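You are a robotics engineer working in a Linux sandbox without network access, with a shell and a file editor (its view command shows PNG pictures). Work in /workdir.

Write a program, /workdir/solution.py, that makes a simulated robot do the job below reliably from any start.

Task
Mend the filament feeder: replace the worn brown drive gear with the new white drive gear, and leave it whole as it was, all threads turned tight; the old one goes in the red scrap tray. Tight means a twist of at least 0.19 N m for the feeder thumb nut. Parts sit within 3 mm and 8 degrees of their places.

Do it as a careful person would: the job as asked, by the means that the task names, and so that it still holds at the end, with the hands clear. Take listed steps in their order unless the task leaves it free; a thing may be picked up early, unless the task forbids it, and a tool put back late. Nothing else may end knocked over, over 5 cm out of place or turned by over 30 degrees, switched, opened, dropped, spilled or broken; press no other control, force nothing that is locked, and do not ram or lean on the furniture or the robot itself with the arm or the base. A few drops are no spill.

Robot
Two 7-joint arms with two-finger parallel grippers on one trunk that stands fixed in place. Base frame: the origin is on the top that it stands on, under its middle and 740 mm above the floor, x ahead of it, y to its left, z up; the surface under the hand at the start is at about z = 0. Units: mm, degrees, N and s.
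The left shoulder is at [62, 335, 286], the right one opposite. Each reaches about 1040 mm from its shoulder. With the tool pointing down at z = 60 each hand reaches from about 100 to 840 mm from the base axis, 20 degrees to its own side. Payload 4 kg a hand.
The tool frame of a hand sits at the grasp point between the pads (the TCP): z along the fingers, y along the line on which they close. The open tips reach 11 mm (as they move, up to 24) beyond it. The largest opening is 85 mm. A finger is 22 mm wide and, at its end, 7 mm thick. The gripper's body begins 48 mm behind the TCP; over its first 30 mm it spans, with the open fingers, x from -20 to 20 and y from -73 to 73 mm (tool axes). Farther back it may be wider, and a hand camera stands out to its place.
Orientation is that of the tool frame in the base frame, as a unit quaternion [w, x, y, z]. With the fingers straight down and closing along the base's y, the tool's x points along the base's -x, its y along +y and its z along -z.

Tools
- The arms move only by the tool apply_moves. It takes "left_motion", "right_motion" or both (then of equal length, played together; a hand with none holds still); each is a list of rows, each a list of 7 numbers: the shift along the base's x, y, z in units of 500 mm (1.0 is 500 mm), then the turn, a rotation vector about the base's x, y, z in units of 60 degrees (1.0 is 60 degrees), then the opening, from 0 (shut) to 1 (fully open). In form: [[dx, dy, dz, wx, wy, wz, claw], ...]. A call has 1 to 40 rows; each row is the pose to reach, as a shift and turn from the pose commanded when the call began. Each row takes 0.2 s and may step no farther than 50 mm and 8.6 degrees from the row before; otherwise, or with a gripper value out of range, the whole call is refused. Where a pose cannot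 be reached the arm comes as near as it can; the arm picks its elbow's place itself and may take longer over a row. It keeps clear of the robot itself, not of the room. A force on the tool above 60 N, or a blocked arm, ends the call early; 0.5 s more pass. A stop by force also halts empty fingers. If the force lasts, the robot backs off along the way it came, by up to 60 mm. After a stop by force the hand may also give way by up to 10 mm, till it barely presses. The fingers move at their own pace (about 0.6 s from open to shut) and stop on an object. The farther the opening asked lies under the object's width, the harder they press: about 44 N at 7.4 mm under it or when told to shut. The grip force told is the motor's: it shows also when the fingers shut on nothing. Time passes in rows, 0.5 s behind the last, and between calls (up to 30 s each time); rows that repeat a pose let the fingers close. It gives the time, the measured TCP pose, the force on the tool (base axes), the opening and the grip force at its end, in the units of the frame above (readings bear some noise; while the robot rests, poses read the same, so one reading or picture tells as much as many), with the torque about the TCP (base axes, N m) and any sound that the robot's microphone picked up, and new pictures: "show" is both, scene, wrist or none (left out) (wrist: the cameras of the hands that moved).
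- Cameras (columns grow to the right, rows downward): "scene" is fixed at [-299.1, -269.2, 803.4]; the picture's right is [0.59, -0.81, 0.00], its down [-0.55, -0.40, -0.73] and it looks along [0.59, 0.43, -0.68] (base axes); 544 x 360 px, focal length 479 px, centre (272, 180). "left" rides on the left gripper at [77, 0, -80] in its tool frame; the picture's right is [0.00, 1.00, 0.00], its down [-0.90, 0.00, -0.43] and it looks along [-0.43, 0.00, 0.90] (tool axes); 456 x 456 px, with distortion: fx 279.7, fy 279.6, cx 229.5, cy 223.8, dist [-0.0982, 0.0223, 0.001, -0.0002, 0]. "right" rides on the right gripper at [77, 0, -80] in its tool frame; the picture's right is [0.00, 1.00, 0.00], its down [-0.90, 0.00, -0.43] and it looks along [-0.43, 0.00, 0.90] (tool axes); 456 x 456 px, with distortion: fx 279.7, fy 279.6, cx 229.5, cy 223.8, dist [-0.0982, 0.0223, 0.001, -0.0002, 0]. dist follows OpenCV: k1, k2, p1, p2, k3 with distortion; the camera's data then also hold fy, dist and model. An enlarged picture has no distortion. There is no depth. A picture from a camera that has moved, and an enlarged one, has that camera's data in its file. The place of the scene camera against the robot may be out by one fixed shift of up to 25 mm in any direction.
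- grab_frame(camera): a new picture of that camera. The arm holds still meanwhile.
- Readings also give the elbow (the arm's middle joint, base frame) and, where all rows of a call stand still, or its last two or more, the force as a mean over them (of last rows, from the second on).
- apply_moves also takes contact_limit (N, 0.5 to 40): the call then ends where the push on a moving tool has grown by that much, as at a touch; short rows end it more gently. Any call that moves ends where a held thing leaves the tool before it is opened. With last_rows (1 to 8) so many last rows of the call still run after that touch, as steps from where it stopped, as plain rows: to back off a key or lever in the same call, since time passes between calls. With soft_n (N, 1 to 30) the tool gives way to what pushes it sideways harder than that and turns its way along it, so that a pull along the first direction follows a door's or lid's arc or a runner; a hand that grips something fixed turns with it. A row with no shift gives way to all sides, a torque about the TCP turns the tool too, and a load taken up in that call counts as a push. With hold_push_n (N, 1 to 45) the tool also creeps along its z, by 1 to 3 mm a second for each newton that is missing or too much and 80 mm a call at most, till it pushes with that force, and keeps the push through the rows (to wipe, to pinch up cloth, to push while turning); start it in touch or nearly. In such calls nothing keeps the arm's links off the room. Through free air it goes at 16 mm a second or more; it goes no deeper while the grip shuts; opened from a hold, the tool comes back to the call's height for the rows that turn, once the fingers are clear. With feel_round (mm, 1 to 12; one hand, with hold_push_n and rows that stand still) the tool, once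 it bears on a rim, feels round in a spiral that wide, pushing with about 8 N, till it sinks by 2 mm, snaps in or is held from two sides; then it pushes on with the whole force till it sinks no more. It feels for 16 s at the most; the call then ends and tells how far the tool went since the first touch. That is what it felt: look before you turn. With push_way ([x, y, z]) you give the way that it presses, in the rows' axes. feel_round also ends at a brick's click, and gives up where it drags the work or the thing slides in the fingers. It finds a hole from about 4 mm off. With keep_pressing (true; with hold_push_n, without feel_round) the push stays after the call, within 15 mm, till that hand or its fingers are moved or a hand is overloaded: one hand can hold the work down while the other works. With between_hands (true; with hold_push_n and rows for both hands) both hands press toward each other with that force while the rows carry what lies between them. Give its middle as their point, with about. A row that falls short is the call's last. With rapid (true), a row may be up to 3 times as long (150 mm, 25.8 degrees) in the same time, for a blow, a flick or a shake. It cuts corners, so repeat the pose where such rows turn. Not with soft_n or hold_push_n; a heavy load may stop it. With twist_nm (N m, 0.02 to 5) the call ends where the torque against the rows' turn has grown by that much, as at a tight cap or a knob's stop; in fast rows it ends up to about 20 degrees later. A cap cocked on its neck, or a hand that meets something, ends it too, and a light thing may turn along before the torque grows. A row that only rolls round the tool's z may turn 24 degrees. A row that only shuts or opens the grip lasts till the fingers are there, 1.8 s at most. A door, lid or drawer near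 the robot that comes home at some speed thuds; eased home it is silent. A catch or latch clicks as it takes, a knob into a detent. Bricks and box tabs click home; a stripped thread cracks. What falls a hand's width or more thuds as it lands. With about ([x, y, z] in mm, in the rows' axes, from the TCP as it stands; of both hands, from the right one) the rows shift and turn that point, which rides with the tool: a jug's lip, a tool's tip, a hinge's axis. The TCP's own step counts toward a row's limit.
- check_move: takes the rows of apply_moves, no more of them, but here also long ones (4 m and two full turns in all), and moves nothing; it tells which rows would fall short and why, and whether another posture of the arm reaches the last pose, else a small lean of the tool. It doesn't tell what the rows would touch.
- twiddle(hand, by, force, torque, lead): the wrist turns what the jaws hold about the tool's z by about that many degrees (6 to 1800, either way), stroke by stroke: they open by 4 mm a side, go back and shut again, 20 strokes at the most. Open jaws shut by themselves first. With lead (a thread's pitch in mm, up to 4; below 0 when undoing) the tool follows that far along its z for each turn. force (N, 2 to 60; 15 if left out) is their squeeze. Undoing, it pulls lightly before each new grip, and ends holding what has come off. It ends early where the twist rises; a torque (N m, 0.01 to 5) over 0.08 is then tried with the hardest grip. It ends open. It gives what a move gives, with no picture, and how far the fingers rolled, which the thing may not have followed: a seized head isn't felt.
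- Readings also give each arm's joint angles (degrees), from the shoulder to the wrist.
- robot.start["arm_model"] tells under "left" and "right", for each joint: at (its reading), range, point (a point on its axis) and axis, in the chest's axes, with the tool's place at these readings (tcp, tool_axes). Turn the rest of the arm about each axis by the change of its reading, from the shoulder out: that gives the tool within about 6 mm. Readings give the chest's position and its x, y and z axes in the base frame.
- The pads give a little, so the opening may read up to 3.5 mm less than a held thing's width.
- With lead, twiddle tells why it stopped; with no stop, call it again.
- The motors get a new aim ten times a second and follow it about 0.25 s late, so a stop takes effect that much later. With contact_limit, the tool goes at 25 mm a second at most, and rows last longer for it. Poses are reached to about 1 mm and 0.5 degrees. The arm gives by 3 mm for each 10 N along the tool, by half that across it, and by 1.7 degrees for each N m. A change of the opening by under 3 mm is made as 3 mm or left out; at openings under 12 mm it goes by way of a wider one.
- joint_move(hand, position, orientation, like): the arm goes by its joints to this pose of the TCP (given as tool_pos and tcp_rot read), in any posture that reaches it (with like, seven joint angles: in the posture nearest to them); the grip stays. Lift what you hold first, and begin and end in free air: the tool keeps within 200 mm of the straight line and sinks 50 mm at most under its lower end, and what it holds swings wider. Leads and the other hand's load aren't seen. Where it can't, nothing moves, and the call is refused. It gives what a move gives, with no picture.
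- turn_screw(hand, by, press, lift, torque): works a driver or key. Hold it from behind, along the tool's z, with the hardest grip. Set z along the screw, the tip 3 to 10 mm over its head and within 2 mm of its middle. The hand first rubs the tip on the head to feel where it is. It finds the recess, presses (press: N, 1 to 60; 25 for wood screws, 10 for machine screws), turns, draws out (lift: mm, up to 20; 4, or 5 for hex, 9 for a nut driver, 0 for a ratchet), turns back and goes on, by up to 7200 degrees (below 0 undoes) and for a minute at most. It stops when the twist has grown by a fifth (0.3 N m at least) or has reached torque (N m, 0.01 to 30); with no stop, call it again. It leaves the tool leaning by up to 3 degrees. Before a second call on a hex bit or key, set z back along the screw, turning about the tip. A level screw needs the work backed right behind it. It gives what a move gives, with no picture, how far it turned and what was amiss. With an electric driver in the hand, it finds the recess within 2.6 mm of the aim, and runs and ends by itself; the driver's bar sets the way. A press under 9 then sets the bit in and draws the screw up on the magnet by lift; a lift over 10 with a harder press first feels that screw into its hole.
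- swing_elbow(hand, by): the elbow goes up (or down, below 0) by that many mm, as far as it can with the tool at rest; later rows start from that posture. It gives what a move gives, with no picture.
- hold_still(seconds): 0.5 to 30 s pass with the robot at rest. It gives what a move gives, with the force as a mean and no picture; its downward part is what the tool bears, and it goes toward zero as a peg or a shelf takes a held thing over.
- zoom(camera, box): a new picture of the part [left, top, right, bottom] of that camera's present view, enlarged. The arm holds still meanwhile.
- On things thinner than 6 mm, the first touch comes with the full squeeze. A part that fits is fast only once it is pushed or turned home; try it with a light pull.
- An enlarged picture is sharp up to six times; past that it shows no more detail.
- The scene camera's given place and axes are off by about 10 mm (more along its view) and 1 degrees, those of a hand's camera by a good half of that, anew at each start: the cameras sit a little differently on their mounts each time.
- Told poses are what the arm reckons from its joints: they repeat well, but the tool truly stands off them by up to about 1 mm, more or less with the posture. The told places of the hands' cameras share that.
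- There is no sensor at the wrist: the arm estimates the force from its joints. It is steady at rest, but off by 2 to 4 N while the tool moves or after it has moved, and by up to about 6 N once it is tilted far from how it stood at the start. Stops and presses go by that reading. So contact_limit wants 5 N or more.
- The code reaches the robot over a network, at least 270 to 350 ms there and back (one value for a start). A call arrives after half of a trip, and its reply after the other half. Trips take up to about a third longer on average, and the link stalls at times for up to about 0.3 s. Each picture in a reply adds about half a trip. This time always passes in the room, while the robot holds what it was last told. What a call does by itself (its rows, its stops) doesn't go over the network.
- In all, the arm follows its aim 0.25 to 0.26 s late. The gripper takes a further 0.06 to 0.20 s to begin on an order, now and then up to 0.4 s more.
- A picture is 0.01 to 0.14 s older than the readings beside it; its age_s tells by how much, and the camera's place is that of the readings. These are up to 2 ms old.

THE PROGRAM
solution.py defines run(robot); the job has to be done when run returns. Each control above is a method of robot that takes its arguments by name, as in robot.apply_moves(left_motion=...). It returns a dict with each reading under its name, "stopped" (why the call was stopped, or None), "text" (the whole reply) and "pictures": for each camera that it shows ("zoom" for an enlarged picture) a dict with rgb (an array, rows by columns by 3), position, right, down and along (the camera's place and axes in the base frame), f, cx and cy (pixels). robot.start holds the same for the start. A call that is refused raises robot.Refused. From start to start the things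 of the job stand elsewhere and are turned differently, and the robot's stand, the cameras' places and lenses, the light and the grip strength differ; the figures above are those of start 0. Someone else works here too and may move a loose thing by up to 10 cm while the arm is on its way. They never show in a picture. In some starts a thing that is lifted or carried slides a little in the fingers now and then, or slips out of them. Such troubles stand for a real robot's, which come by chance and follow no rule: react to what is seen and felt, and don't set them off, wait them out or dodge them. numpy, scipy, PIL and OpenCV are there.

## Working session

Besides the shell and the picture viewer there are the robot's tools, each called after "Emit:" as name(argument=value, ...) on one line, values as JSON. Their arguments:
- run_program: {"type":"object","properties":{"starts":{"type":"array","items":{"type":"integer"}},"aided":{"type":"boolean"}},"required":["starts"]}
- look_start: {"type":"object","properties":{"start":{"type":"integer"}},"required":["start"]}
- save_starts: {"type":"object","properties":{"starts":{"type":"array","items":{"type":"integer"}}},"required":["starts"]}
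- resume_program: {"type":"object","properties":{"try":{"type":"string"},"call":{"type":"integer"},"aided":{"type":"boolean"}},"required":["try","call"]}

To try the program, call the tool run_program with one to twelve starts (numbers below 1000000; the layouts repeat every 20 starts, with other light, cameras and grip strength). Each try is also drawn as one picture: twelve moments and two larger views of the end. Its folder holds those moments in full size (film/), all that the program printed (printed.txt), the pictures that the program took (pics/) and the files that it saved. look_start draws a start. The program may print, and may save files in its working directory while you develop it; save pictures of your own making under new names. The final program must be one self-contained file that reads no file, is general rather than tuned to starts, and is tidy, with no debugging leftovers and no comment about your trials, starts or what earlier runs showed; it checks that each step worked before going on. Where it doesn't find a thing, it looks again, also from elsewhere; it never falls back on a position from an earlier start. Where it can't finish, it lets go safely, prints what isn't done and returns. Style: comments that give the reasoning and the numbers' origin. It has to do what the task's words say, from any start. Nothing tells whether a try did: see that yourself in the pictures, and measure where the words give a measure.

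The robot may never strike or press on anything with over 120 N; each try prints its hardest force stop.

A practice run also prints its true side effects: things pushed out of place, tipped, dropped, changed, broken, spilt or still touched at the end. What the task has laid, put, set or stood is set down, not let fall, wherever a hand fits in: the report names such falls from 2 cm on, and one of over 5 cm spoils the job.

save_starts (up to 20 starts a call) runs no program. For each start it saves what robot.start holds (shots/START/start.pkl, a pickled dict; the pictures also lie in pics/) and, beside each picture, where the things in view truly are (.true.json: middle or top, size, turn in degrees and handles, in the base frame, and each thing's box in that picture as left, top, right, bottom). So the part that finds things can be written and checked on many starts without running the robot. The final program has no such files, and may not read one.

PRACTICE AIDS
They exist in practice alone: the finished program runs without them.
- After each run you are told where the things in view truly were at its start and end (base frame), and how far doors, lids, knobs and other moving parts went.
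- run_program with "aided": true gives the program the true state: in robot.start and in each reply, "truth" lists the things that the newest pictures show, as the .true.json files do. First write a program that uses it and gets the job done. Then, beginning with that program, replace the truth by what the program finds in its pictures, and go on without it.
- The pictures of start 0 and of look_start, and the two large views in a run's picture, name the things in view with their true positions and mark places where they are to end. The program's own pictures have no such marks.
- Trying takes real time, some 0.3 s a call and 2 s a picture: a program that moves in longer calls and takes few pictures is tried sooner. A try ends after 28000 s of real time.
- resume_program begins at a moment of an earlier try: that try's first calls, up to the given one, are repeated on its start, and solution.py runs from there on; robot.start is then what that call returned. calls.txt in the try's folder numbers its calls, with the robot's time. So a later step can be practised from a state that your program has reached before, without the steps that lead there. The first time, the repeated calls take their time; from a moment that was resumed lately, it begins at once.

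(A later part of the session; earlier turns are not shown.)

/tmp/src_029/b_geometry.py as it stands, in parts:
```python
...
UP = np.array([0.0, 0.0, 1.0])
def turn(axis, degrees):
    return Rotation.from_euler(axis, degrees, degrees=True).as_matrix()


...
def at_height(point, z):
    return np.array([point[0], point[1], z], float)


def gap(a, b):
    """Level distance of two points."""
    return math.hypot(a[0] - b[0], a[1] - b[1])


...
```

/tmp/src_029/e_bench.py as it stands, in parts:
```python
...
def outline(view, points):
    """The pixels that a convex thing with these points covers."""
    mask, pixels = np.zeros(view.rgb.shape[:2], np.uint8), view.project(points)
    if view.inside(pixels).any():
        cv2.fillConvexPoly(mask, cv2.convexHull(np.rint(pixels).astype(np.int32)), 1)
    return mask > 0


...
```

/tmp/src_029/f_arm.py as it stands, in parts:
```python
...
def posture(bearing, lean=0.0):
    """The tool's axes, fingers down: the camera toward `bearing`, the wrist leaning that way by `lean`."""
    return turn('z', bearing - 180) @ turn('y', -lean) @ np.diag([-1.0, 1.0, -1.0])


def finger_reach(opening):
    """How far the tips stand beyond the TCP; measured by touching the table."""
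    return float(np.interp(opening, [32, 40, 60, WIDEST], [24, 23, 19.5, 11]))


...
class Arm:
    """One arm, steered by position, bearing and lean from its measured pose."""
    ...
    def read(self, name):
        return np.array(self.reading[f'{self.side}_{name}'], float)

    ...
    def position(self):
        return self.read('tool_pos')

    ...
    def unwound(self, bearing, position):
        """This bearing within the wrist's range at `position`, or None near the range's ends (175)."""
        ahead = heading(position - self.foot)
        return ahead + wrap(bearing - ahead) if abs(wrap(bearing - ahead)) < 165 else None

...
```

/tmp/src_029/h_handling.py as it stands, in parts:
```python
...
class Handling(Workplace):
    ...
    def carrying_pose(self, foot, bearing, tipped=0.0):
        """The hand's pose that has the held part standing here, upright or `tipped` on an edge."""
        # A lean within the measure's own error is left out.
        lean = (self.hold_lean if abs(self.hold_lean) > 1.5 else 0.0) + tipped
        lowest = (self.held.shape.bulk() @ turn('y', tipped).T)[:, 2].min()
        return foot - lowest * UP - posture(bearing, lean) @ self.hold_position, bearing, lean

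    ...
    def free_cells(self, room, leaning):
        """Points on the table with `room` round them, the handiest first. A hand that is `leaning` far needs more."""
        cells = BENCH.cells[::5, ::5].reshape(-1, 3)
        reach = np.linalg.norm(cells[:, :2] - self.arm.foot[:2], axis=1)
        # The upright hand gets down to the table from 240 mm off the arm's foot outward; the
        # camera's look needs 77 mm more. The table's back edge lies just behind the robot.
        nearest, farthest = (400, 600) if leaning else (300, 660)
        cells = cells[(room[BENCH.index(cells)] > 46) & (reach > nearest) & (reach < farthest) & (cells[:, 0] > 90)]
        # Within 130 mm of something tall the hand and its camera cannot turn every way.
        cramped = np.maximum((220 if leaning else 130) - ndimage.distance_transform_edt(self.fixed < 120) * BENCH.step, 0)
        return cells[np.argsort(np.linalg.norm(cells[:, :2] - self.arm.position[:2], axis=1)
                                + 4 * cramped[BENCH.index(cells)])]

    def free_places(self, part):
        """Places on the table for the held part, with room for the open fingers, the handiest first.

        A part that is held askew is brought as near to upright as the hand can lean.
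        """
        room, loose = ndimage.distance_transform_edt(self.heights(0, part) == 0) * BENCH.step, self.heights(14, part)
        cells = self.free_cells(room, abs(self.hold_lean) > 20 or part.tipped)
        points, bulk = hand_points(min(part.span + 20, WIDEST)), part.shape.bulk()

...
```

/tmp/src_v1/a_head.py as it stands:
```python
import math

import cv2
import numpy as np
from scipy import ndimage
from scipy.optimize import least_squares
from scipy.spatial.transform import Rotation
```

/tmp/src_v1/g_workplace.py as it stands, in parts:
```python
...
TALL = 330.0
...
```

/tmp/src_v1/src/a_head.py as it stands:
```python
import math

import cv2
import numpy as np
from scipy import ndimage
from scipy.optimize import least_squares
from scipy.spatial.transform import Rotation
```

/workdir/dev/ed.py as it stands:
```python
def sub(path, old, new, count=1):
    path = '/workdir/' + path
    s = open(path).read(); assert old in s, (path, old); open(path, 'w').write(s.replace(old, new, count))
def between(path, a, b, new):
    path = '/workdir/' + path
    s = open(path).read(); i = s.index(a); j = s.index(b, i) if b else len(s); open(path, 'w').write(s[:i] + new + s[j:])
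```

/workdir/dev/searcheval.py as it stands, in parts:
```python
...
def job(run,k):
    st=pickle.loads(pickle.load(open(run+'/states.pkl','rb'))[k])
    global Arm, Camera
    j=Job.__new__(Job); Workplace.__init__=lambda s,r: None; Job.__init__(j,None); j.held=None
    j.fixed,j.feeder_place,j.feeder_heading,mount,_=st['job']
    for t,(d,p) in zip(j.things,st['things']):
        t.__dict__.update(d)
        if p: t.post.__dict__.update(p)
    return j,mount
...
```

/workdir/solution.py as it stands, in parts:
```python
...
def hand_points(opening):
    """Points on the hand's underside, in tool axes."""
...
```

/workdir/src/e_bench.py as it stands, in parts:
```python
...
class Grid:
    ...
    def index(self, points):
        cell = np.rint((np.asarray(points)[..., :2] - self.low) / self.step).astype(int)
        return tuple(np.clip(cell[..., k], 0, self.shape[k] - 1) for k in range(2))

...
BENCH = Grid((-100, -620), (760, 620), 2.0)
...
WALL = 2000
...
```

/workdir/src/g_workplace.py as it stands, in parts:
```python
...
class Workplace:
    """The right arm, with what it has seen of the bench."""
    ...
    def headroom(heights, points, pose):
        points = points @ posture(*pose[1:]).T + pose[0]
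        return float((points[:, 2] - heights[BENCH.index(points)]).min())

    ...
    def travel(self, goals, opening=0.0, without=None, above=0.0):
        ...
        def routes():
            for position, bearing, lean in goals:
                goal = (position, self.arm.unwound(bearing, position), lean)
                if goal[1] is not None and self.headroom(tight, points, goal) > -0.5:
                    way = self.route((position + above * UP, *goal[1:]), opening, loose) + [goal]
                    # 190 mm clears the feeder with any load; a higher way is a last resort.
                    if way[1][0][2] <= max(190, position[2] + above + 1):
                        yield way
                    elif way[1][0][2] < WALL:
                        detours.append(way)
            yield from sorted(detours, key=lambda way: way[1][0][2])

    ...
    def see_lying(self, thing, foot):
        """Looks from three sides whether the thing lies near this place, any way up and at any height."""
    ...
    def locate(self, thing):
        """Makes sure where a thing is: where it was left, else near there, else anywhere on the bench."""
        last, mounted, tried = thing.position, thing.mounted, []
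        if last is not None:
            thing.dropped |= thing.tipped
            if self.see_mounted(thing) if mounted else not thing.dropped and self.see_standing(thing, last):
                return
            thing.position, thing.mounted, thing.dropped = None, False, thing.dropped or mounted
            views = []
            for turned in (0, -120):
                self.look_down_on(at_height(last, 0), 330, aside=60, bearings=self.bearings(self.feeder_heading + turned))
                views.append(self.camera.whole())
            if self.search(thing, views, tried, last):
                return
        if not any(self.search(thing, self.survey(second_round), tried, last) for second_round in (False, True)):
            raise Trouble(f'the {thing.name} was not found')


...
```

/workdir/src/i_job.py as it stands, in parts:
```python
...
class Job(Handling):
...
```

```bash
cd /workdir && for r in runs/030_*; do grep -E "CURVE" $r/log.txt | cut -c20-600 | tr -d ' '; done; echo; grep -v "check:" runs/030_start205/log.txt | awk '/take_off thrust/{f=1} f' | cut -c1-190 | head -50; echo; tail -8 runs/030_start200/log.txt | cut -c1-200;  tail -8 runs/030_start206/log.txt | cut -c1-200
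```

```text
grip44final-113.0[(-27,0.0),(-25,-0.02),(-24,-0.05),(-23,-0.04),(-21,0.02),(-20,0.02),(-18,0.05),(-17,0.05),(-16,0.11),(-14,0.12),(-13,0.19),(-11,0.16),(-10,0.2),(-9,0.1),(-7,0.17),(-6,0.21),(-5,0.21),(-4,0.1),(-3,0.11),(-2,0.21),(-1,0.15),(-1,0.04),(-1,0.0),(-1,0.05),(-1,0.02),(-1,-0.01)]
grip50final-118.0[(-6,0.06),(-6,0.1),(-6,0.22),(-5,0.27),(-5,0.26),(-4,0.2),(-3,0.27),(-2,0.32),(-2,0.25),(-1,0.32),(-1,0.25),(-1,0.29),(-1,0.33),(0,0.29),(0,0.2),(0,0.21),(1,0.38),(1,0.38),(2,0.28),(3,0.22),(4,0.25),(4,0.12),(5,0.16),(5,0.08),(5,0.22),(5,0.21)]
grip38final-113.0[(-32,0.04),(-31,0.01),(-29,-0.0),(-27,0.12),(-25,0.23),(-23,0.29),(-22,0.07),(-20,0.21),(-18,0.19),(-17,0.05),(-15,0.14),(-14,0.21),(-13,0.19),(-11,0.24),(-10,0.18),(-9,0.16),(-7,0.2),(-6,0.13),(-5,0.16),(-4,0.23),(-4,0.32),(-3,0.28),(-3,0.26),(-2,0.15),(-2,0.08),(-2,-0.03)]
grip41final-116.0[(-22,0.04),(-22,0.04),(-21,0.06),(-20,0.04),(-19,0.1),(-18,0.07),(-17,0.16),(-15,0.17),(-14,0.12),(-13,0.2),(-12,0.17),(-11,0.15),(-11,0.21),(-11,0.12),(-10,0.13),(-10,0.12),(-10,0.11),(-9,0.12),(-9,0.15),(-8,0.07),(-8,0.2),(-7,0.22),(-6,0.17),(-5,0.1),(-4,0.13),(-3,0.15)]
grip46final-114.0[(-25,0.12),(-24,0.07),(-23,0.08),(-21,0.12),(-20,0.05),(-18,0.11),(-16,0.06),(-15,-0.04),(-14,0.13),(-12,0.08),(-11,0.08),(-9,0.08),(-8,0.15),(-6,0.19),(-5,0.1),(-3,0.13),(-2,0.1),(-1,0.18),(0,0.23),(0,0.27),(1,0.24),(1,0.22),(2,0.16),(2,0.07),(2,0.07),(1,-0.01)]
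grip51final-115.0[(-32,-0.03),(-30,-0.02),(-28,-0.04),(-27,0.02),(-25,-0.11),(-24,0.02),(-22,0.09),(-21,0.1),(-19,0.04),(-17,0.12),(-16,0.18),(-15,0.16),(-13,0.25),(-11,0.22),(-10,0.23),(-9,0.2),(-7,0.24),(-6,0.25),(-5,0.21),(-4,0.18),(-3,0.27),(-2,0.31),(-2,0.32),(-2,0.24),(-2,0.16),(-2,0.11)]
grip49final-115.0[(-26,0.22),(-25,0.24),(-24,0.27),(-22,0.23),(-21,0.31),(-19,0.33),(-18,0.27),(-16,0.28),(-15,0.27),(-13,0.32),(-12,0.43),(-11,0.31),(-9,0.38),(-8,0.46),(-7,0.37),(-6,0.45),(-4,0.49),(-3,0.46),(-3,0.39),(-2,0.4),(-2,0.39),(-2,0.36),(-1,0.26),(-2,0.18),(-2,0.23),(-2,0.24)]
grip50final-116.0[(-13,0.04),(-13,0.19),(-12,0.09),(-11,0.21),(-9,0.19),(-9,0.13),(-8,0.19),(-8,0.15),(-7,0.24),(-7,0.22),(-7,0.15),(-7,0.09),(-7,0.03),(-6,0.04),(-6,0.21),(-5,0.26),(-4,0.3),(-3,0.34),(-2,0.34),(-1,0.29),(0,0.28),(0,0.28),(1,0.18),(1,0.16),(2,0.11),(2,0.13)]

  973.5 c465 take_off thrust bearing
  973.5 c465   locate thrust bearing
  977.4 c468     = travel ([134.83, 31.01, 165.0] 90.02 0.00) J [57.0, 21.0, -28.0, 113.0, 13.0, 49.0, -1.0]
  978.7 c470     = accept True thrust bearing m0.66 mid [134.83, 31.01, 69.5] R(h90.4 t0.0) TRUE [([135.0, 30.0, 70.0], -90.0, 0)]
  978.7 c470   ease_bearing
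  980.8 c472     = travel ([134.83, 31.01, 66.48] 90.02 0.00) J [61.0, 30.0, -23.0, 118.0, 19.0, 37.0, -7.0]
 1004.6 c489     = travel ([134.83, 31.01, 165.0] 90.02 0.00) J [57.0, 21.0, -28.0, 113.0, 13.0, 49.0, -2.0]
 1005.9 c491     = accept False thrust bearing m0.24 mid [134.83, 31.01, 83.47] R(h90.4 t0.0) TRUE [([135.0, 27.0, 79.0], -77.0, 36)]
 1005.9 c491     TROUBLE the bearing does not come loose
 1005.9 c491 free_hand
 1007.4 c492 take_off thrust bearing
 1007.4 c492   locate thrust bearing
 1008.8 c494     = travel ([134.83, 31.01, 165.0] 90.02 0.00) J [57.0, 22.0, -28.0, 112.0, 13.0, 50.0, -2.0]
 1010.1 c496     = accept False thrust bearing m0.25 mid [134.83, 31.01, 83.24] R(h90.4 t0.0) TRUE [([135.0, 27.0, 79.0], -77.0, 36)]
 1012.3 c498     = travel ([134.18, 13.57, 250.24] 90.02 0.00) J [52.0, 12.0, -30.0, 106.0, 7.0, 64.0, 5.0]
 1012.3 c499     = whole [133.9, 14.1, 250.9] [52.0, 12.0, -30.0, 106.0, 7.0, 64.0, 5.0]
 1018.0 c501     = travel ([126.67, 46.44, 250.24] -59.98 0.00) J [73.0, 14.0, -8.0, 102.0, 2.0, 64.0, -142.0]
 1018.0 c502     = whole [126.9, 45.8, 249.9] [73.0, 14.0, -8.0, 102.0, 2.0, 64.0, -142.0]
 1018.0 c502     search thrust bearing . . [134.83, 31.01, 66.0]
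 1018.0 c502       see_lying thrust bearing [108.0, 4.0, 34.0]
 1025.1 c505         = travel ([107.35, -6.84, 324.24] 90.02 0.00) J [58.0, 4.0, -24.0, 100.0, 2.0, 76.0, 7.0]
 1031.3 c509         = travel ([98.94, 9.98, 324.24] -29.98 0.00) J [66.0, 6.0, -20.0, 98.0, 2.0, 77.0, -116.0]
 1036.0 c513         = travel ([98.29, -0.86, 224.24] 30.02 0.00) J [64.0, 11.0, -22.0, 112.0, 4.0, 58.0, -58.0]
 1037.5 c515         any_pose 5.4s near [108.0, 4.0, 37.5]
 1037.5 c515         = accept False thrust bearing m0.11 mid [115.61, 3.37, 43.32] R(h-107.6 t77.3) TRUE [([135.0, 27.0, 79.0], -77.0, 36)]
 1037.5 c515     survey False
 1048.9 c519       = whole [339.5, -379.7, 329.4] [94.0, -35.0, 63.0, 107.0, 31.0, 90.0, 95.0]
 1051.7 c520       swing_elbow [340.0, -379.7, 329.9] [63.3, -12.1, 61.8, 107.0, 11.0, 78.6, 125.9]
 1056.5 c524       = whole [310.1, -159.4, 329.2] [77.0, -2.0, 42.0, 104.0, 1.0, 78.0, 135.0]
 1059.8 c527       = whole [269.7, 40.5, 330.2] [86.0, 17.0, 36.0, 85.0, -10.0, 81.0, 130.0]
 1062.4 c530       = whole [240.7, 224.3, 329.9] [84.0, 42.0, 33.0, 45.0, -21.0, 98.0, 119.0]
 1069.9 c534       = whole [379.6, 160.5, 331.0] [77.0, 47.0, 62.0, 45.0, -41.0, 104.0, -17.0]
 1072.8 c535       swing_elbow [379.9, 160.5, 331.3] [64.5, 40.7, 20.6, 43.8, -13.1, 97.1, -30.0]
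 1075.3 c538       = whole [410.3, -79.8, 329.9] [53.0, 17.0, 24.0, 83.0, -7.0, 81.0, -18.0]
 1078.9 c541       = whole [420.1, -329.2, 329.8] [30.0, 7.0, 34.0, 95.0, -4.0, 79.0, 6.0]
 1078.9 c541     search thrust bearing . . [134.83, 31.01, 66.0]
 1078.9 c541       see_lying thrust bearing [554.0, 204.0, 0.0]
 1078.9 c579         TROUBLE the hand has no room there or does not reach
 1078.9 c617         TROUBLE the hand has no room there or does not reach
 1078.9 c655         TROUBLE the hand has no room there or does not reach
 1078.9 c655       see_lying thrust bearing [574.0, 118.0, 0.0]
 1078.9 c655         TROUBLE the hand has no room there or does not reach
 1078.9 c655         TROUBLE the hand has no room there or does not reach
 1078.9 c655         TROUBLE the hand has no room there or does not reach
 1078.9 c655       see_lying thrust bearing [552.0, 186.0, 0.0]
 1078.9 c666         TROUBLE the hand has no room there or does not reach
 1078.9 c677         TROUBLE the hand has no room there or does not reach
 1078.9 c688         TROUBLE the hand has no room there or does not reach
 1078.9 c688       see_lying thrust bearing [482.0, 200.0, 0.0]
 1078.9 c702         TROUBLE the hand has no room there or does not reach

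 1144.9 c709         check: right hand would fall short: row 1, 2 (row 1: joint 4 at its end (1 is at the shoulder); short by 38.0 mm and 0.0 degrees; another posture of the arm reaches th
 1144.9 c710         check: right hand would fall short: row 1, 2 (row 1: joint 4 at its end (1 is at the shoulder); short by 38.0 mm and 0.0 degrees; another posture of the arm reaches th
 1144.9 c711         check: right hand would fall short: row 1, 2 (row 1: joint 4 at its end (1 is at the shoulder); short by 38.0 mm and 0.0 degrees; another posture of the arm reaches th
 1144.9 c712         check: right hand would fall short: row 1 (row 1: joint 4 at its end (1 is at the shoulder); short by 38.0 mm and 0.0 degrees; another posture of the arm reaches the l
 1144.9 c713         check: right hand would fall short: row 1 (row 1: joint 4 at its end (1 is at the shoulder); short by 38.0 mm and 0.0 degrees; another posture of the arm reaches the l
 1144.9 c714         check: right hand would fall short: row 1 (row 1: joint 4 at its end (1 is at the shoulder); short by 38.0 mm and 0.0 degrees; another posture of the arm reaches the l
 1144.9 c714 free_hand
 1218.7 c718 end
 2451.5 c1828         = travel ([291.24, 93.84, 101.8] 89.95 0.00) J [52.0, 38.0, -15.0, 96.0, 12.0, 48.0, 18.0]
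 2461.7 c1835         = travel ([287.04, 103.74, 101.8] -30.05 0.00) J [74.0, 38.0, 18.0, 95.0, -15.0, 50.0, -80.0]
 2474.3 c1842         = travel ([297.71, 102.42, 101.8] 209.95 0.00) J [35.0, 47.0, -45.0, 92.0, 38.0, 57.0, 118.0]
 2475.6 c1844         any_pose 7.0s near [292.0, 100.0, 7.0]
 2475.6 c1844         = accept False thumb nut by the gear m-0.00 mid [284.45, 108.93, 20.16] R(h-108.4 t87.6) TRUE [([219.0, 321.0, 7.0], -94.0, 0), ([123.0, 323.0, 7.0], -86.0, 180)]
 2475.6 c1844       see_lying thumb nut by the gear [684.0, -528.0, 0.0]
 2475.6 c1844 free_hand
 2487.4 c1846 end
```

```bash
cd /workdir && v(){ grep -v "check:" runs/$1/log.txt | awk -v a=$2 -v b=$3 '{n=substr($2,2)+0} n>=a && n<=b' | grep -v "= whole" | cut -c9-175; }; echo 200; v 030_start200 520 719 | head -40; echo 201; v 030_start201 1019 1204 | tail -42 | head -30; echo 203;  v 030_start203 520 987 | grep -v "= travel" | head -60
```

```text
200
c523 = measure_hold True feed wheel [0.46, 0.46] mid [0.62, 0.0, 20.1] lean -0.5 w 32.0 F 45 m0 3.15 TRUEHOLD [0.8, -0.3, 19.6] tilt 0
c523 = grip post [185.07, 220.31, 0.0]
c523 lift
c526   = measure_hold True feed wheel [0.45, 0.45] mid [0.62, -0.0, 20.07] lean 0.1 w 32.0 F 44 m0 3.47 TRUEHOLD [0.0, -0.4, 20.0] tilt 0
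c529 = travel ([290.0, 280.0, 90.0] 89.99 0.00) J [68.0, 58.0, -3.0, 52.0, 3.0, 70.0, 19.0]
c532 DROPPED feed wheel tumble [290.1, 280.5, 89.6]
c532 free_hand
c533 take_off feed wheel
c533   locate feed wheel
c537     = travel ([289.57, 285.76, 250.16] 89.99 0.00) J [69.0, 55.0, -3.0, 30.0, 2.0, 95.0, 20.0]
c540     = travel ([275.04, 312.88, 250.16] -30.01 0.00) J [72.0, 63.0, 10.0, 12.0, -9.0, 106.0, -100.0]
c541     search feed wheel . . [290.14, 303.52, 0.0]
c541       see_lying feed wheel [290.0, 380.0, 0.0]
c585         TROUBLE the hand has no room there or does not reach
c629         TROUBLE the hand has no room there or does not reach
c673         TROUBLE the hand has no room there or does not reach
c673       see_lying feed wheel [564.0, 94.0, 0.0]
c684         TROUBLE the hand has no room there or does not reach
c695         TROUBLE the hand has no room there or does not reach
c706         TROUBLE the hand has no room there or does not reach
c706       see_lying feed wheel [618.0, -18.0, 0.0]
c714 free_hand
c718 end
201
c1143 take_off feed wheel
c1143   locate feed wheel
c1145     = travel ([311.03, -132.52, 250.2] 90.14 0.00) J [10.0, 7.0, -31.0, 111.0, 4.0, 62.0, 47.0]
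c1148     = travel ([295.31, -108.2, 250.2] -29.86 0.00) J [25.0, 7.0, -20.0, 111.0, 3.0, 62.0, -76.0]
c1149     search feed wheel . . [310.19, -115.82, 6.25]
c1149       see_lying feed wheel [320.0, -118.0, 0.0]
c1151         = travel ([320.82, -125.1, 103.7] 90.14 0.00) J [11.0, 27.0, -36.0, 124.0, 26.0, 37.0, 25.0]
c1155         = travel ([313.44, -115.16, 103.7] -29.86 0.00) J [39.0, 22.0, -2.0, 125.0, 1.0, 33.0, -71.0]
c1160         = travel ([327.1, -117.18, 103.7] 180.14 0.00) J [-3.0, 38.0, -60.0, 121.0, 46.0, 48.0, 94.0]
c1162         any_pose 5.0s near [320.0, -118.0, 9.5]
c1162         = accept True feed wheel m0.52 mid [317.67, -116.76, 12.09] R(h-23.1 t51.8) TRUE [([317.0, -116.0, 12.0], -29.0, 52)]
c1163   swing_elbow [326.7, -116.7, 103.6] [16.4, 26.5, -29.0, 121.8, 21.1, 36.8, 119.8]
c1163   TROUBLE the hand has no room there or does not reach
c1163 free_hand
c1164 take_off feed wheel
c1164   locate feed wheel
c1166     = travel ([311.12, -132.45, 250.2] 90.14 0.00) J [22.0, 6.0, -18.0, 112.0, 3.0, 62.0, 49.0]
c1169     = travel ([295.39, -108.13, 250.2] -29.86 0.00) J [34.0, 6.0, -10.0, 111.0, 1.0, 62.0, -74.0]
c1170     search feed wheel . . [310.27, -115.75, 6.21]
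c1170       see_lying feed wheel [320.0, -118.0, 0.0]
c1172         = travel ([320.82, -125.1, 103.7] 90.14 0.00) J [17.0, 25.0, -27.0, 124.0, 20.0, 35.0, 32.0]
c1176         = travel ([313.44, -115.16, 103.7] -29.86 0.00) J [44.0, 22.0, 6.0, 125.0, -4.0, 33.0, -65.0]
c1181         = travel ([327.1, -117.18, 103.7] 180.14 0.00) J [2.0, 33.0, -51.0, 122.0, 39.0, 43.0, 102.0]
c1183         any_pose 7.8s near [320.0, -118.0, 9.5]
c1183         = accept True feed wheel m0.51 mid [317.62, -116.74, 12.15] R(h23.3 t51.9) TRUE [([317.0, -116.0, 12.0], -29.0, 52)]
c1184   swing_elbow [327.2, -117.5, 103.6] [19.9, 25.3, -24.4, 122.2, 18.1, 35.7, 122.8]
c1184   TROUBLE the hand has no room there or does not reach
c1184 free_hand
c1185 take_off feed wheel
c1185   locate feed wheel
203
c524   = measure_hold True thrust bearing [0.8] mid [-0.62, -0.0, 21.6] lean -1.3 w 22.0 F 41 m0 1.20 TRUEHOLD [0.6, 0.1, 22.6] tilt 0
c524   = grip post [235.11, 128.8, 0.0]
c524   lift
c527     = measure_hold True thrust bearing [0.76] mid [-0.62, -0.0, 22.92] lean -0.8 w 22.0 F 40 m0 1.01 TRUEHOLD [0.9, 0.2, 22.2] tilt 1
c527   set_down .
c533     = measure_hold True thrust bearing [0.77] mid [-0.61, -0.0, 22.75] lean -0.7 w 22.0 F 41 m0 1.16 TRUEHOLD [0.2, -0.1, 23.0] tilt 0
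c536     apply_moves {'contact_limit': 6.5} [350.4, 201.2, 26.0] w 22.0 F [-1.4, 1.8, -0.7] T [-0.22, -0.18, -0.09] touch
c537 STEP 7
c537 locate feed wheel
c542   = accept True feed wheel m0.60 mid [120.38, 159.66, 9.5] R(h93.8 t0.0) TRUE [([120.0, 161.0, 10.0], -90.0, 0)]
c548 = measure_hold True feed wheel [0.53] mid [-0.13, 0.0, 20.5] lean -0.6 w 31.9 F 40 m0 1.03 TRUEHOLD [1.2, 0.5, 20.0] tilt 0
c548 = grip post [234.83, 169.21, 0.0]
c548 lift
c551   = measure_hold True feed wheel [0.54] mid [-0.13, 0.0, 20.1] lean 0.0 w 31.9 F 42 m0 1.22 TRUEHOLD [1.0, -0.3, 20.6] tilt 0
c559 DROPPED feed wheel tumble [120.1, 161.6, 90.6]
c559 free_hand
c562 take_off feed wheel
c562   locate feed wheel
c566     swing_elbow [120.6, 162.3, 151.1] [64.7, 37.7, -29.8, 88.9, -159.3, -59.1, 169.5]
c574     search feed wheel . . [120.16, 186.89, 0.0]
c574       see_lying feed wheel [116.0, 254.0, 0.0]
c585         TROUBLE the hand has no room there or does not reach
c596         TROUBLE the hand has no room there or does not reach
c607         TROUBLE the hand has no room there or does not reach
c607     survey False
c613       swing_elbow [340.4, -379.5, 330.9] [61.0, -10.9, 60.7, 106.7, 10.0, 78.7, 127.0]
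c627       swing_elbow [380.1, 161.0, 329.5] [60.4, 40.2, 9.8, 44.2, -6.4, 95.8, -33.5]
c634     search feed wheel . . [120.16, 186.89, 0.0]
c634     survey True
c656     search feed wheel . . [120.16, 186.89, 0.0]
c656     TROUBLE the feed wheel was not found
c656 free_hand
c656 take_off feed wheel
c656   locate feed wheel
c656     survey False
c678     search feed wheel . . None
c678       see_lying feed wheel [118.0, 254.0, 0.0]
c679         swing_elbow [420.3, -330.2, 329.9] [42.7, 8.6, 50.4, 95.8, -6.5, 78.9, 9.0]
c700         TROUBLE the hand has no room there or does not reach
c708         TROUBLE the hand has no room there or does not reach
c708     survey True
c717       swing_elbow [375.1, -425.1, 330.2] [85.8, -11.3, 92.5, 101.0, 11.7, 78.6, 134.0]
c721       swing_elbow [344.9, -204.5, 329.6] [91.0, -2.4, 66.4, 103.4, 2.2, 77.4, 144.9]
c725       swing_elbow [305.1, -5.0, 330.7] [88.5, 16.3, 48.0, 87.7, -12.1, 81.6, 140.3]
c733       swing_elbow [414.9, 115.4, 330.0] [54.0, 37.4, 6.5, 49.1, -3.9, 93.8, -28.8]
c739     search feed wheel . . None
c739     TROUBLE the feed wheel was not found
c739 free_hand
c739 take_off feed wheel
c739   locate feed wheel
c739     survey False
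c762     search feed wheel . . None
c762       see_lying feed wheel [118.0, 252.0, 0.0]
c782         TROUBLE the hand has no room there or does not reach
c790         TROUBLE the hand has no room there or does not reach
c790     survey True
c799       swing_elbow [375.1, -425.1, 330.4] [85.4, -10.8, 92.5, 101.0, 11.3, 78.5, 134.8]
c803       swing_elbow [345.3, -205.8, 329.7] [90.2, -2.2, 66.1, 103.3, 2.0, 77.6, 145.2]
c807       swing_elbow [305.0, -5.5, 331.0] [88.6, 16.0, 48.1, 88.0, -12.0, 81.3, 140.4]
c815       swing_elbow [415.4, 114.8, 330.9] [65.3, 39.1, 34.2, 49.8, -20.7, 95.9, -19.8]
```

```bash
cd /workdir && python3 - <<'E'
exec(open('/workdir/dev/ed.py').read())
sub('src/g_workplace.py','''                    elif way[1][0][2] < WALL:
''','''                    elif way[1][0][2] < 2 * TALL:
''')
sub('src/g_workplace.py','''            thing.position, thing.mounted, thing.dropped = None, False, thing.dropped or mounted
            views = []
''','''            thing.position, thing.mounted, thing.dropped = None, False, thing.dropped or mounted
            # A part that is loose on its post may have tipped on the post's end.
            if mounted and self.see_lying(thing, at_height(last, thing.rest)):
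                return
            views = []
''')
between('src/h_handling.py','''        # Within 130 mm of something tall the hand''','''    def free_places(''','''        return cells[np.argsort(np.linalg.norm(cells[:, :2] - self.arm.position[:2], axis=1) + unhandy)]

''')
between('src/h_handling.py','''        cells = cells[(room[BENCH.index(cells)] > 46)''','''        return cells[np.argsort(''','''        free = (room[BENCH.index(cells)] > 46) & (reach > nearest) & (reach < farthest) & (cells[:, 0] > 90)
        cells, reach = cells[free], reach[free]
        # Within 130 mm of something tall the hand and its camera cannot turn every way. A part that
        # someone moves by a hand's width should still lie clear of that, and within reach.
        clear = ndimage.distance_transform_edt(self.fixed < 120)[BENCH.index(cells)] * BENCH.step
        unhandy = (3 * np.maximum((220 if leaning else 130) - clear, 0)
                   + 1.5 * np.maximum.reduce([190 - clear, reach - 570, 350 - reach, 0 * reach]))
''')
E
sed -n '/def free_cells/,/def free_places/p' src/h_handling.py
cat > /tmp/place.py <<'E'
import pickle, sys, glob, types, numpy as np
D=sys.argv[1]
exec(''.join(open(f).read() for f in sorted(glob.glob(D+'/*.py'))))
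for run in sorted(glob.glob('/workdir/runs/029_*'))+sorted(glob.glob('/workdir/runs/030_*'))[:5]:
    st=pickle.loads(pickle.load(open(run+'/states.pkl','rb'))[1])
    Workplace.__init__=lambda s,r:None
    J=Job(None); J.held=None; J.lean_error=0
    J.fixed,J.feeder_place,J.feeder_heading=st['job'][:3]
    for t,(d,p) in zip(J.things,st['things']):
        t.__dict__.update(d)
        if p: t.post.__dict__.update(p)
    arm=J.arm=types.SimpleNamespace(foot=np.array([62,-335,0.]),position=None); arm.unwound=lambda b,p:Arm.unwound(arm,b,p)
    out=[]
    for p in (J.wheel,*J.nuts,J.cover,J.bearing):
        arm.position=p.position+50*UP; J.held=p; J.hold_position=np.array([0,0,p.tips+finger_reach(p.width)]); J.hold_rotation=posture(90).T@turn('z',90)
        foot,b,_=next(J.free_places(p)); d=gap(foot,p.position)
        p.position=foot; p.rotation=turn('z',b); J.held=None
        cl=ndimage.distance_transform_edt(J.fixed<120)[BENCH.index(foot)]*2
        out.append('(%d,%d d%d r%d c%d)'%(*foot[:2],d,gap(foot,arm.foot),cl))
    print(run[-3:],J.feeder_place[:2].round().astype(int),' '.join(out))
E
python3 /tmp/place.py /tmp/src_029; echo; python3 /tmp/place.py /workdir/src
```

```text
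    def free_cells(self, room, leaning):
        """Points on the table with `room` round them, the handiest first. A hand that is `leaning` far needs more."""
        cells = BENCH.cells[::5, ::5].reshape(-1, 3)
        reach = np.linalg.norm(cells[:, :2] - self.arm.foot[:2], axis=1)
        # The upright hand gets down to the table from 240 mm off the arm's foot outward; the
        # camera's look needs 77 mm more. The table's back edge lies just behind the robot.
        nearest, farthest = (400, 600) if leaning else (300, 660)
        free = (room[BENCH.index(cells)] > 46) & (reach > nearest) & (reach < farthest) & (cells[:, 0] > 90)
        cells, reach = cells[free], reach[free]
        # Within 130 mm of something tall the hand and its camera cannot turn every way. A part that
        # someone moves by a hand's width should still lie clear of that, and within reach.
        clear = ndimage.distance_transform_edt(self.fixed < 120)[BENCH.index(cells)] * BENCH.step
        unhandy = (3 * np.maximum((220 if leaning else 130) - clear, 0)
                   + 1.5 * np.maximum.reduce([190 - clear, reach - 570, 350 - reach, 0 * reach]))
        return cells[np.argsort(np.linalg.norm(cells[:, :2] - self.arm.position[:2], axis=1) + unhandy)]

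    def free_places(self, part):
185 [135  49] (250,70 d114 r446 c144) (180,200 d90 r547 c130) (240,-20 d104 r361 c164) (250,200 d189 r567 c176) (290,-70 d183 r349 c124)
186 [235 149] (120,160 d115 r498 c132) (330,20 d222 r444 c136) (320,-40 d144 r391 c164) (390,-60 d260 r428 c104) (130,90 d111 r430 c110)
187 [235  50] (120,130 d130 r468 c130) (240,210 d87 r573 c168) (310,-100 d108 r341 c132) (340,110 d120 r524 c125) (180,200 d178 r547 c128)
188 [235 100] (120,130 d115 r468 c130) (240,260 d88 r621 c145) (300,-50 d101 r371 c132) (340,140 d112 r550 c129) (160,-50 d149 r301 c120)
189 [235 199] (120,160 d129 r498 c132) (160,60 d224 r406 c123) (320,-40 d187 r391 c196) (470,-40 d335 r503 c134) (270,-80 d261 r329 c234)
190 [236 150] (350,170 d114 r581 c156) (340,260 d110 r656 c172) (310,0 d107 r416 c180) (370,40 d173 r485 c126) (130,130 d105 r469 c137)
191 [236 151] (120,160 d116 r498 c132) (340,260 d110 r656 c113) (330,20 d110 r444 c165) (350,140 d114 r555 c116) (320,-40 d190 r391 c187)
192 [185 150] (280,270 d137 r643 c130) (290,200 d107 r581 c118) (260,0 d108 r389 c134) (430,-170 d403 r403 c133) (300,140 d115 r531 c110)
193 [235 151] (350,170 d114 r581 c137) (340,250 d108 r647 c134) (310,0 d108 r416 c204) (370,40 d174 r485 c134) (130,170 d112 r509 c127)
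194 [236 150] (350,170 d114 r581 c164) (340,250 d107 r647 c168) (310,0 d107 r416 c218) (370,40 d173 r485 c157) (130,130 d105 r469 c137)
196 [236  49] (350,100 d118 r521 c131) (240,210 d88 r573 c168) (310,-100 d107 r341 c181) (130,120 d126 r460 c130) (350,30 d114 r464 c124)
197 [185 201] (250,-60 d288 r333 c174) (320,-70 d368 r369 c115) (430,-190 d402 r395 c132) (500,-190 d501 r461 c129) (430,-250 d495 r377 c191)
200 [184 200] (300,280 d130 r659 c114) (290,210 d122 r590 c118) (270,-20 d171 r377 c156) (410,-100 d375 r419 c134) (230,-70 d254 r313 c192)
201 [185 199] (300,160 d129 r549 c127) (290,260 d105 r637 c134) (260,-40 d183 r355 c153) (420,-190 d454 r386 c131) (310,-70 d278 r362 c117)
202 [235 200] (350,220 d115 r625 c140) (130,160 d153 r499 c136) (240,40 d88 r415 c196) (180,-20 d226 r336 c133) (290,10 d178 r413 c209)
203 [235 149] (120,160 d115 r498 c132) (340,250 d108 r647 c159) (310,0 d107 r416 c208) (370,-50 d240 r419 c196) (370,200 d152 r617 c130)
204 [234  49] (350,70 d116 r496 c180) (270,200 d86 r574 c199) (300,-100 d102 r334 c222) (130,140 d137 r479 c144) (350,0 d120 r441 c178)

185 [135  49] (230,180 d145 r541 c179) (240,110 d105 r479 c155) (240,-40 d106 r344 c169) (290,220 d230 r600 c149) (240,20 d105 r397 c158)
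186 [235 149] (120,150 d116 r488 c141) (300,0 d230 r410 c170) (320,-60 d161 r377 c170) (360,50 d159 r486 c98) (330,-120 d266 r343 c183)
187 [235  50] (280,200 d137 r577 c207) (210,210 d91 r564 c144) (310,-100 d108 r341 c132) (130,140 d138 r479 c144) (340,150 d159 r559 c137)
188 [235 100] (120,150 d118 r488 c142) (240,260 d88 r621 c145) (300,-50 d101 r371 c132) (340,150 d116 r559 c131) (160,-50 d149 r301 c120)
189 [235 199] (120,150 d134 r488 c142) (320,-40 d322 r391 c196) (160,60 d101 r406 c123) (460,-90 d366 r467 c185) (370,-70 d283 r406 c197)
190 [236 150] (350,190 d115 r598 c157) (130,150 d128 r489 c145) (310,0 d107 r416 c180) (370,60 d161 r500 c128) (320,-60 d207 r377 c170)
191 [236 151] (120,150 d118 r488 c141) (320,0 d238 r422 c178) (320,-60 d162 r377 c193) (350,120 d117 r538 c120) (340,-120 d271 r351 c186)
192 [185 150] (280,270 d137 r643 c130) (290,200 d107 r581 c118) (260,0 d108 r389 c134) (430,-230 d452 r382 c193) (270,-60 d208 r344 c145)
193 [235 151] (320,10 d181 r430 c191) (340,190 d109 r594 c143) (320,-60 d162 r377 c226) (380,-30 d231 r440 c161) (350,130 d114 r546 c140)
194 [236 150] (350,140 d117 r555 c169) (350,210 d114 r616 c164) (310,0 d107 r416 c218) (380,20 d193 r476 c148) (130,150 d107 r489 c145)
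196 [236  49] (260,210 d142 r579 c185) (320,190 d108 r584 c161) (310,-100 d107 r341 c181) (130,140 d139 r479 c144) (350,100 d134 r521 c131)
197 [185 201] (250,-60 d288 r333 c174) (320,-70 d368 r369 c115) (430,-250 d451 r377 c191) (500,-250 d549 r446 c189) (430,-190 d444 r395 c132)
200 [184 200] (260,-30 d261 r363 c170) (290,260 d106 r637 c120) (290,190 d122 r572 c119) (420,-160 d430 r398 c194) (310,-70 d279 r362 c155)
201 [185 199] (300,160 d129 r549 c127) (290,250 d107 r627 c132) (250,-60 d198 r333 c168) (420,-250 d507 r367 c190) (310,-70 d278 r362 c117)
202 [235 200] (240,40 d180 r415 c196) (340,230 d113 r629 c150) (300,10 d134 r419 c200) (130,150 d116 r489 c145) (240,-30 d210 r353 c194)
203 [235 149] (350,200 d118 r607 c149) (120,160 d130 r498 c132) (310,0 d107 r416 c208) (370,-50 d240 r419 c196) (300,-110 d247 r327 c272)
204 [234  49] (350,70 d116 r496 c180) (270,200 d86 r574 c199) (330,-70 d107 r376 c192) (130,140 d137 r479 c144) (350,0 d120 r441 c178)
```

```bash
cd /workdir && python3 - <<'E'
exec(open('/workdir/dev/ed.py').read())
sub('src/g_workplace.py','''            if mounted and self.see_lying(thing, at_height(last, thing.rest)):
''','''            if (isinstance(thing, Part) and gap(last, thing.post.place) < 10
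                    and self.see_lying(thing, at_height(last, thing.rest))):
''')
E
cat src/a_head.py src/b_geometry.py; cat dev/resume.py; dev/build.sh; awk 'length>125 {print FILENAME": "FNR": "length}' src/*.py; python3 - <<'E'
import ast,re,collections
s=open('/workdir/solution.py').read(); t=ast.parse(s)
names=[n.name for n in ast.walk(t) if isinstance(n,(ast.FunctionDef,ast.ClassDef))]
names+=[x.id for n in t.body if isinstance(n,ast.Assign) for tg in n.targets for x in ast.walk(tg) if isinstance(x,ast.Name)]
names+=[a.asname or a.name for n in t.body if isinstance(n,(ast.Import,ast.ImportFrom)) for a in n.names]
print([n for n in set(names) if len(re.findall(r'\b%s\b'%n,s))<2])
import builtins,symtable
g=set(names)|set(dir(builtins))
def walk(tb):
    for sym in tb.get_symbols():
        if sym.is_global() and sym.is_referenced() and sym.get_name() not in g: print('undefined',sym.get_name(),tb.get_name())
    for c in tb.get_children(): walk(c)
walk(symtable.symtable(s,'x','exec'))
E
```

```text
"""Replaces the filament feeder's worn brown drive gear with the new white one.

The right arm does the work, guided by its hand camera. It surveys the bench,
calibrates the camera on the feeder, and takes off the feed wheel, the two thumb
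nuts, the cover and the thrust bearing, which it sets down on free table. The old
gear goes in the scrap tray, the new one on its shaft, and the rest goes back in
reverse order, the push fits pressed home and the nuts turned tight.

Things are found by laying wire models on the pictures' edges. Every step begins
and ends with a look, so a part that was moved or has slipped is found again and
the step is repeated.
"""

import math
from itertools import islice

import cv2
import numpy as np
from scipy import ndimage
from scipy.optimize import least_squares
from scipy.spatial.transform import Rotation



# ---------------------------------------------------------------------------
# Geometry (mm and degrees throughout)
# ---------------------------------------------------------------------------

UP = np.array([0.0, 0.0, 1.0])


def turn(axis, degrees):
    return Rotation.from_euler(axis, degrees, degrees=True).as_matrix()


def from_vector(degrees):
    return Rotation.from_rotvec(degrees, degrees=True).as_matrix()


def to_vector(rotation):
    return Rotation.from_matrix(rotation).as_rotvec(degrees=True)


def wrap(angle, period=360.0):
    return (angle + period / 2) % period - period / 2


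def heading(vector):
    return math.degrees(math.atan2(vector[1], vector[0]))


def tilt(rotation):
    """How far a thing's z axis leans from the upright."""
    return math.degrees(math.acos(np.clip(rotation[2, 2], -1, 1)))


def at_height(point, z):
    return np.array([point[0], point[1], z], float)


def gap(a, b):
    """Level distance of two points."""
    return math.hypot(a[0] - b[0], a[1] - b[1])


def around(reach, step):
    """Evenly spaced values from -reach to reach, zero among them."""
    count = math.ceil(reach / step)
    return np.arange(-count, count + 1) * step


def lattice(xs, ys, zs):
    """All combinations, as rows of x, y, z."""
    return np.stack(np.meshgrid(xs, ys, zs, indexing='ij'), -1).reshape(-1, 3).astype(float)


class Edges:
    """A wire model: points on a thing's edges, each with its edge's direction."""

    def __init__(self, points, tangents):
        self.points, self.tangents = np.asarray(points, float), np.asarray(tangents, float)

    def __add__(self, other):
        return Edges(np.vstack([self.points, other.points]), np.vstack([self.tangents, other.tangents]))

    def placed(self, position, rotation=np.eye(3)):
        return Edges(self.points @ rotation.T + position, self.tangents @ rotation.T)

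    def repeated(self, count):
        """With copies of itself evenly round the z axis."""
        return joined([self.placed(0, turn('z', 360 * k / count)) for k in range(count)])

    def only(self, keep):
        return Edges(self.points[keep], self.tangents[keep])


def joined(models):
    return sum(models[1:], models[0])


def ring(radius, z, x=0.0, count=32, flutes=0, depth=0.0):
    """A level circle, or with `flutes` a wave of that many crests that swings by `depth` about it."""
    a = np.arange(count) * 2 * math.pi / count
    outward, onward = np.c_[np.cos(a), np.sin(a), 0 * a], np.c_[-np.sin(a), np.cos(a), 0 * a]
    radii = (radius + depth * np.cos(flutes * a))[:, None]
    tangents = radii * onward - (depth * flutes * np.sin(flutes * a))[:, None] * outward
    return Edges(radii * outward + [x, 0, z], tangents / np.linalg.norm(tangents, axis=1, keepdims=True))


def line(start, end, spacing=3.0):
    start, end = np.array(start, float), np.array(end, float)
    length = np.linalg.norm(end - start)
    count = max(1, round(length / spacing))
    share = (np.arange(count) + 0.5) / count
    return Edges(start + share[:, None] * (end - start), np.tile((end - start) / length, (count, 1)))


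def frame(length, width, z):
    x, y = length / 2, width / 2
    return (line((-x, y, z), (x, y, z)) + line((x, -y, z), (x, y, z))).repeated(2)
import sys, pickle, zlib, base64, subprocess
run, k = sys.argv[1], int(sys.argv[2])
b = pickle.load(open(f'/workdir/runs/{run}/states.pkl', 'rb'))[k]
st = pickle.loads(b); st['cam'][0]['rgb'] = st['cam'][0]['rgb'] * 0
m = pickle.load(open('/workdir/shots/0/start.pkl', 'rb'))['arm_model']
open('/tmp/extra.py', 'w').write('_RESUME = %r\n_FOOT = %r\n' % (base64.b64encode(zlib.compress(pickle.dumps(st))), {s: list(m[s]['point'][0]) for s in m if s in ('left', 'right')}) + (open(sys.argv[3]).read() if len(sys.argv) > 3 else ''))
subprocess.run(['/workdir/dev/build.sh', 'dbg', '/tmp/extra.py']); print('resume at call', st['n'])
1869 solution.py
src/e_bench.py: 21: 130
src/g_workplace.py: 342: 128
src/h_handling.py: 231: 126
['__add__', 'run']
undefined z top
undefined r top
undefined side top
```

```bash
cd /workdir && sed -n 21p src/e_bench.py && sed -n 340,344p src/g_workplace.py && sed -n 229,233p src/h_handling.py && tail -8 src/a_head.py | cat -A | tail -8 && cat dev/build.sh
```

```text
        """An image of this view as it would look from straight above, for things at height z (one for all cells, or one each)."""
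            if other not in (thing, self.held) and other.position is not None:
                alike = 0.0 if other.colour == thing.colour else 0.2 if {other.colour, thing.colour} <= set(HUES) else 1.0
                share[ndimage.binary_dilation(other.shape.outline(view, other.position, other.rotation), iterations=2)] *= alike
        return share * coloured(view, thing.colour)

            tipped = lean - self.hold_lean
            # The part has to reach the table before the hand does.
            if abs(lean) <= 4 or self.headroom(0 * loose, hand_points(part.span), self.carrying_pose(0 * UP, 0, tipped)) >= 0:
                yield from islice(places(tipped), 12)

from itertools import islice$
$
import cv2$
import numpy as np$
from scipy import ndimage$
from scipy.optimize import least_squares$
from scipy.spatial.transform import Rotation$
$
#!/bin/bash
# build.sh            -> final file;  build.sh dbg [extra.py] -> with logging
cd /workdir
cat src/*.py > solution.py
if [ "$1" = dbg ]; then cat $2 dev/wrap.py >> solution.py; fi
python3 -m py_compile solution.py && wc -l solution.py
```

```bash
cd /workdir && cat > /tmp/e.py <<'EOF'
exec(open('/workdir/dev/ed.py').read())
sub('src/e_bench.py', '"""An image of this view as it would look from straight above, for things at height z (one for all cells, or one each)."""', '"""This view\'s image as it would look from straight above, for things at height z (one in all, or one a cell)."""')
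sub('src/g_workplace.py', "                share[ndimage.binary_dilation(other.shape.outline(view, other.position, other.rotation), iterations=2)] *= alike\n",
"                outline = other.shape.outline(view, other.position, other.rotation)\n                share[ndimage.binary_dilation(outline, iterations=2)] *= alike\n")
sub('src/h_handling.py', "            if abs(lean) <= 4 or self.headroom(0 * loose, hand_points(part.span), self.carrying_pose(0 * UP, 0, tipped)) >= 0:\n",
"            tipped_pose = self.carrying_pose(0 * UP, 0, tipped)\n            if abs(lean) <= 4 or self.headroom(0 * loose, hand_points(part.span), tipped_pose) >= 0:\n")
EOF
python3 /tmp/e.py; grep -n "def carrying_pose" -A12 src/*.py; head -5 src/b_geometry.py | cat -A; dev/build.sh; awk 'length>125' solution.py; sed -n 1,45p solution.py
```

```text
src/h_handling.py:138:    def carrying_pose(self, foot, bearing, tipped=0.0):
src/h_handling.py-139-        """The hand's pose that has the held part standing here, upright or `tipped` on an edge."""
src/h_handling.py-140-        # A lean within the measure's own error is left out.
src/h_handling.py-141-        lean = (self.hold_lean if abs(self.hold_lean) > 1.5 else 0.0) + tipped
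src/h_handling.py-142-        lowest = (self.held.shape.bulk() @ turn('y', tipped).T)[:, 2].min()
src/h_handling.py-143-        return foot - lowest * UP - posture(bearing, lean) @ self.hold_position, bearing, lean
src/h_handling.py-144-
src/h_handling.py-145-    def let_go(self):
src/h_handling.py-146-        self.check_held()
src/h_handling.py-147-        part, opening = self.held, min(self.held.span + 18, WIDEST)
src/h_handling.py-148-        position, rotation = self.held_pose()
src/h_handling.py-149-        part.position, part.rotation, self.held = position, turn('z', heading(rotation[:, 0])), None
src/h_handling.py-150-        # Every part rocks back onto its foot from 20 degrees; from farther over it may settle any way.
$
$
# ---------------------------------------------------------------------------$
# Geometry (mm and degrees throughout)$
# ---------------------------------------------------------------------------$
1871 solution.py
"""Replaces the filament feeder's worn brown drive gear with the new white one.

The right arm does the work, guided by its hand camera. It surveys the bench,
calibrates the camera on the feeder, and takes off the feed wheel, the two thumb
nuts, the cover and the thrust bearing, which it sets down on free table. The old
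gear goes in the scrap tray, the new one on its shaft, and the rest goes back in
reverse order, the push fits pressed home and the nuts turned tight.

Things are found by laying wire models on the pictures' edges. Every step begins
and ends with a look, so a part that was moved or has slipped is found again and
the step is repeated.
"""

import math
from itertools import islice

import cv2
import numpy as np
from scipy import ndimage
from scipy.optimize import least_squares
from scipy.spatial.transform import Rotation



# ---------------------------------------------------------------------------
# Geometry (mm and degrees throughout)
# ---------------------------------------------------------------------------

UP = np.array([0.0, 0.0, 1.0])


def turn(axis, degrees):
    return Rotation.from_euler(axis, degrees, degrees=True).as_matrix()


def from_vector(degrees):
    return Rotation.from_rotvec(degrees, degrees=True).as_matrix()


def to_vector(rotation):
    return Rotation.from_matrix(rotation).as_rotvec(degrees=True)


def wrap(angle, period=360.0):
    return (angle + period / 2) % period - period / 2
```

```bash
cd /workdir && python3 - <<'EOF'
p='src/a_head.py'
s=open(p).read().rstrip('\n')+'\n'
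open(p,'w').write(s)
EOF
dev/build.sh; sed -n 18,26p solution.py; cp solution.py dev/solution_final_v1.py
```

```text
1870 solution.py
import numpy as np
from scipy import ndimage
from scipy.optimize import least_squares
from scipy.spatial.transform import Rotation


# ---------------------------------------------------------------------------
# Geometry (mm and degrees throughout)
# ---------------------------------------------------------------------------
```

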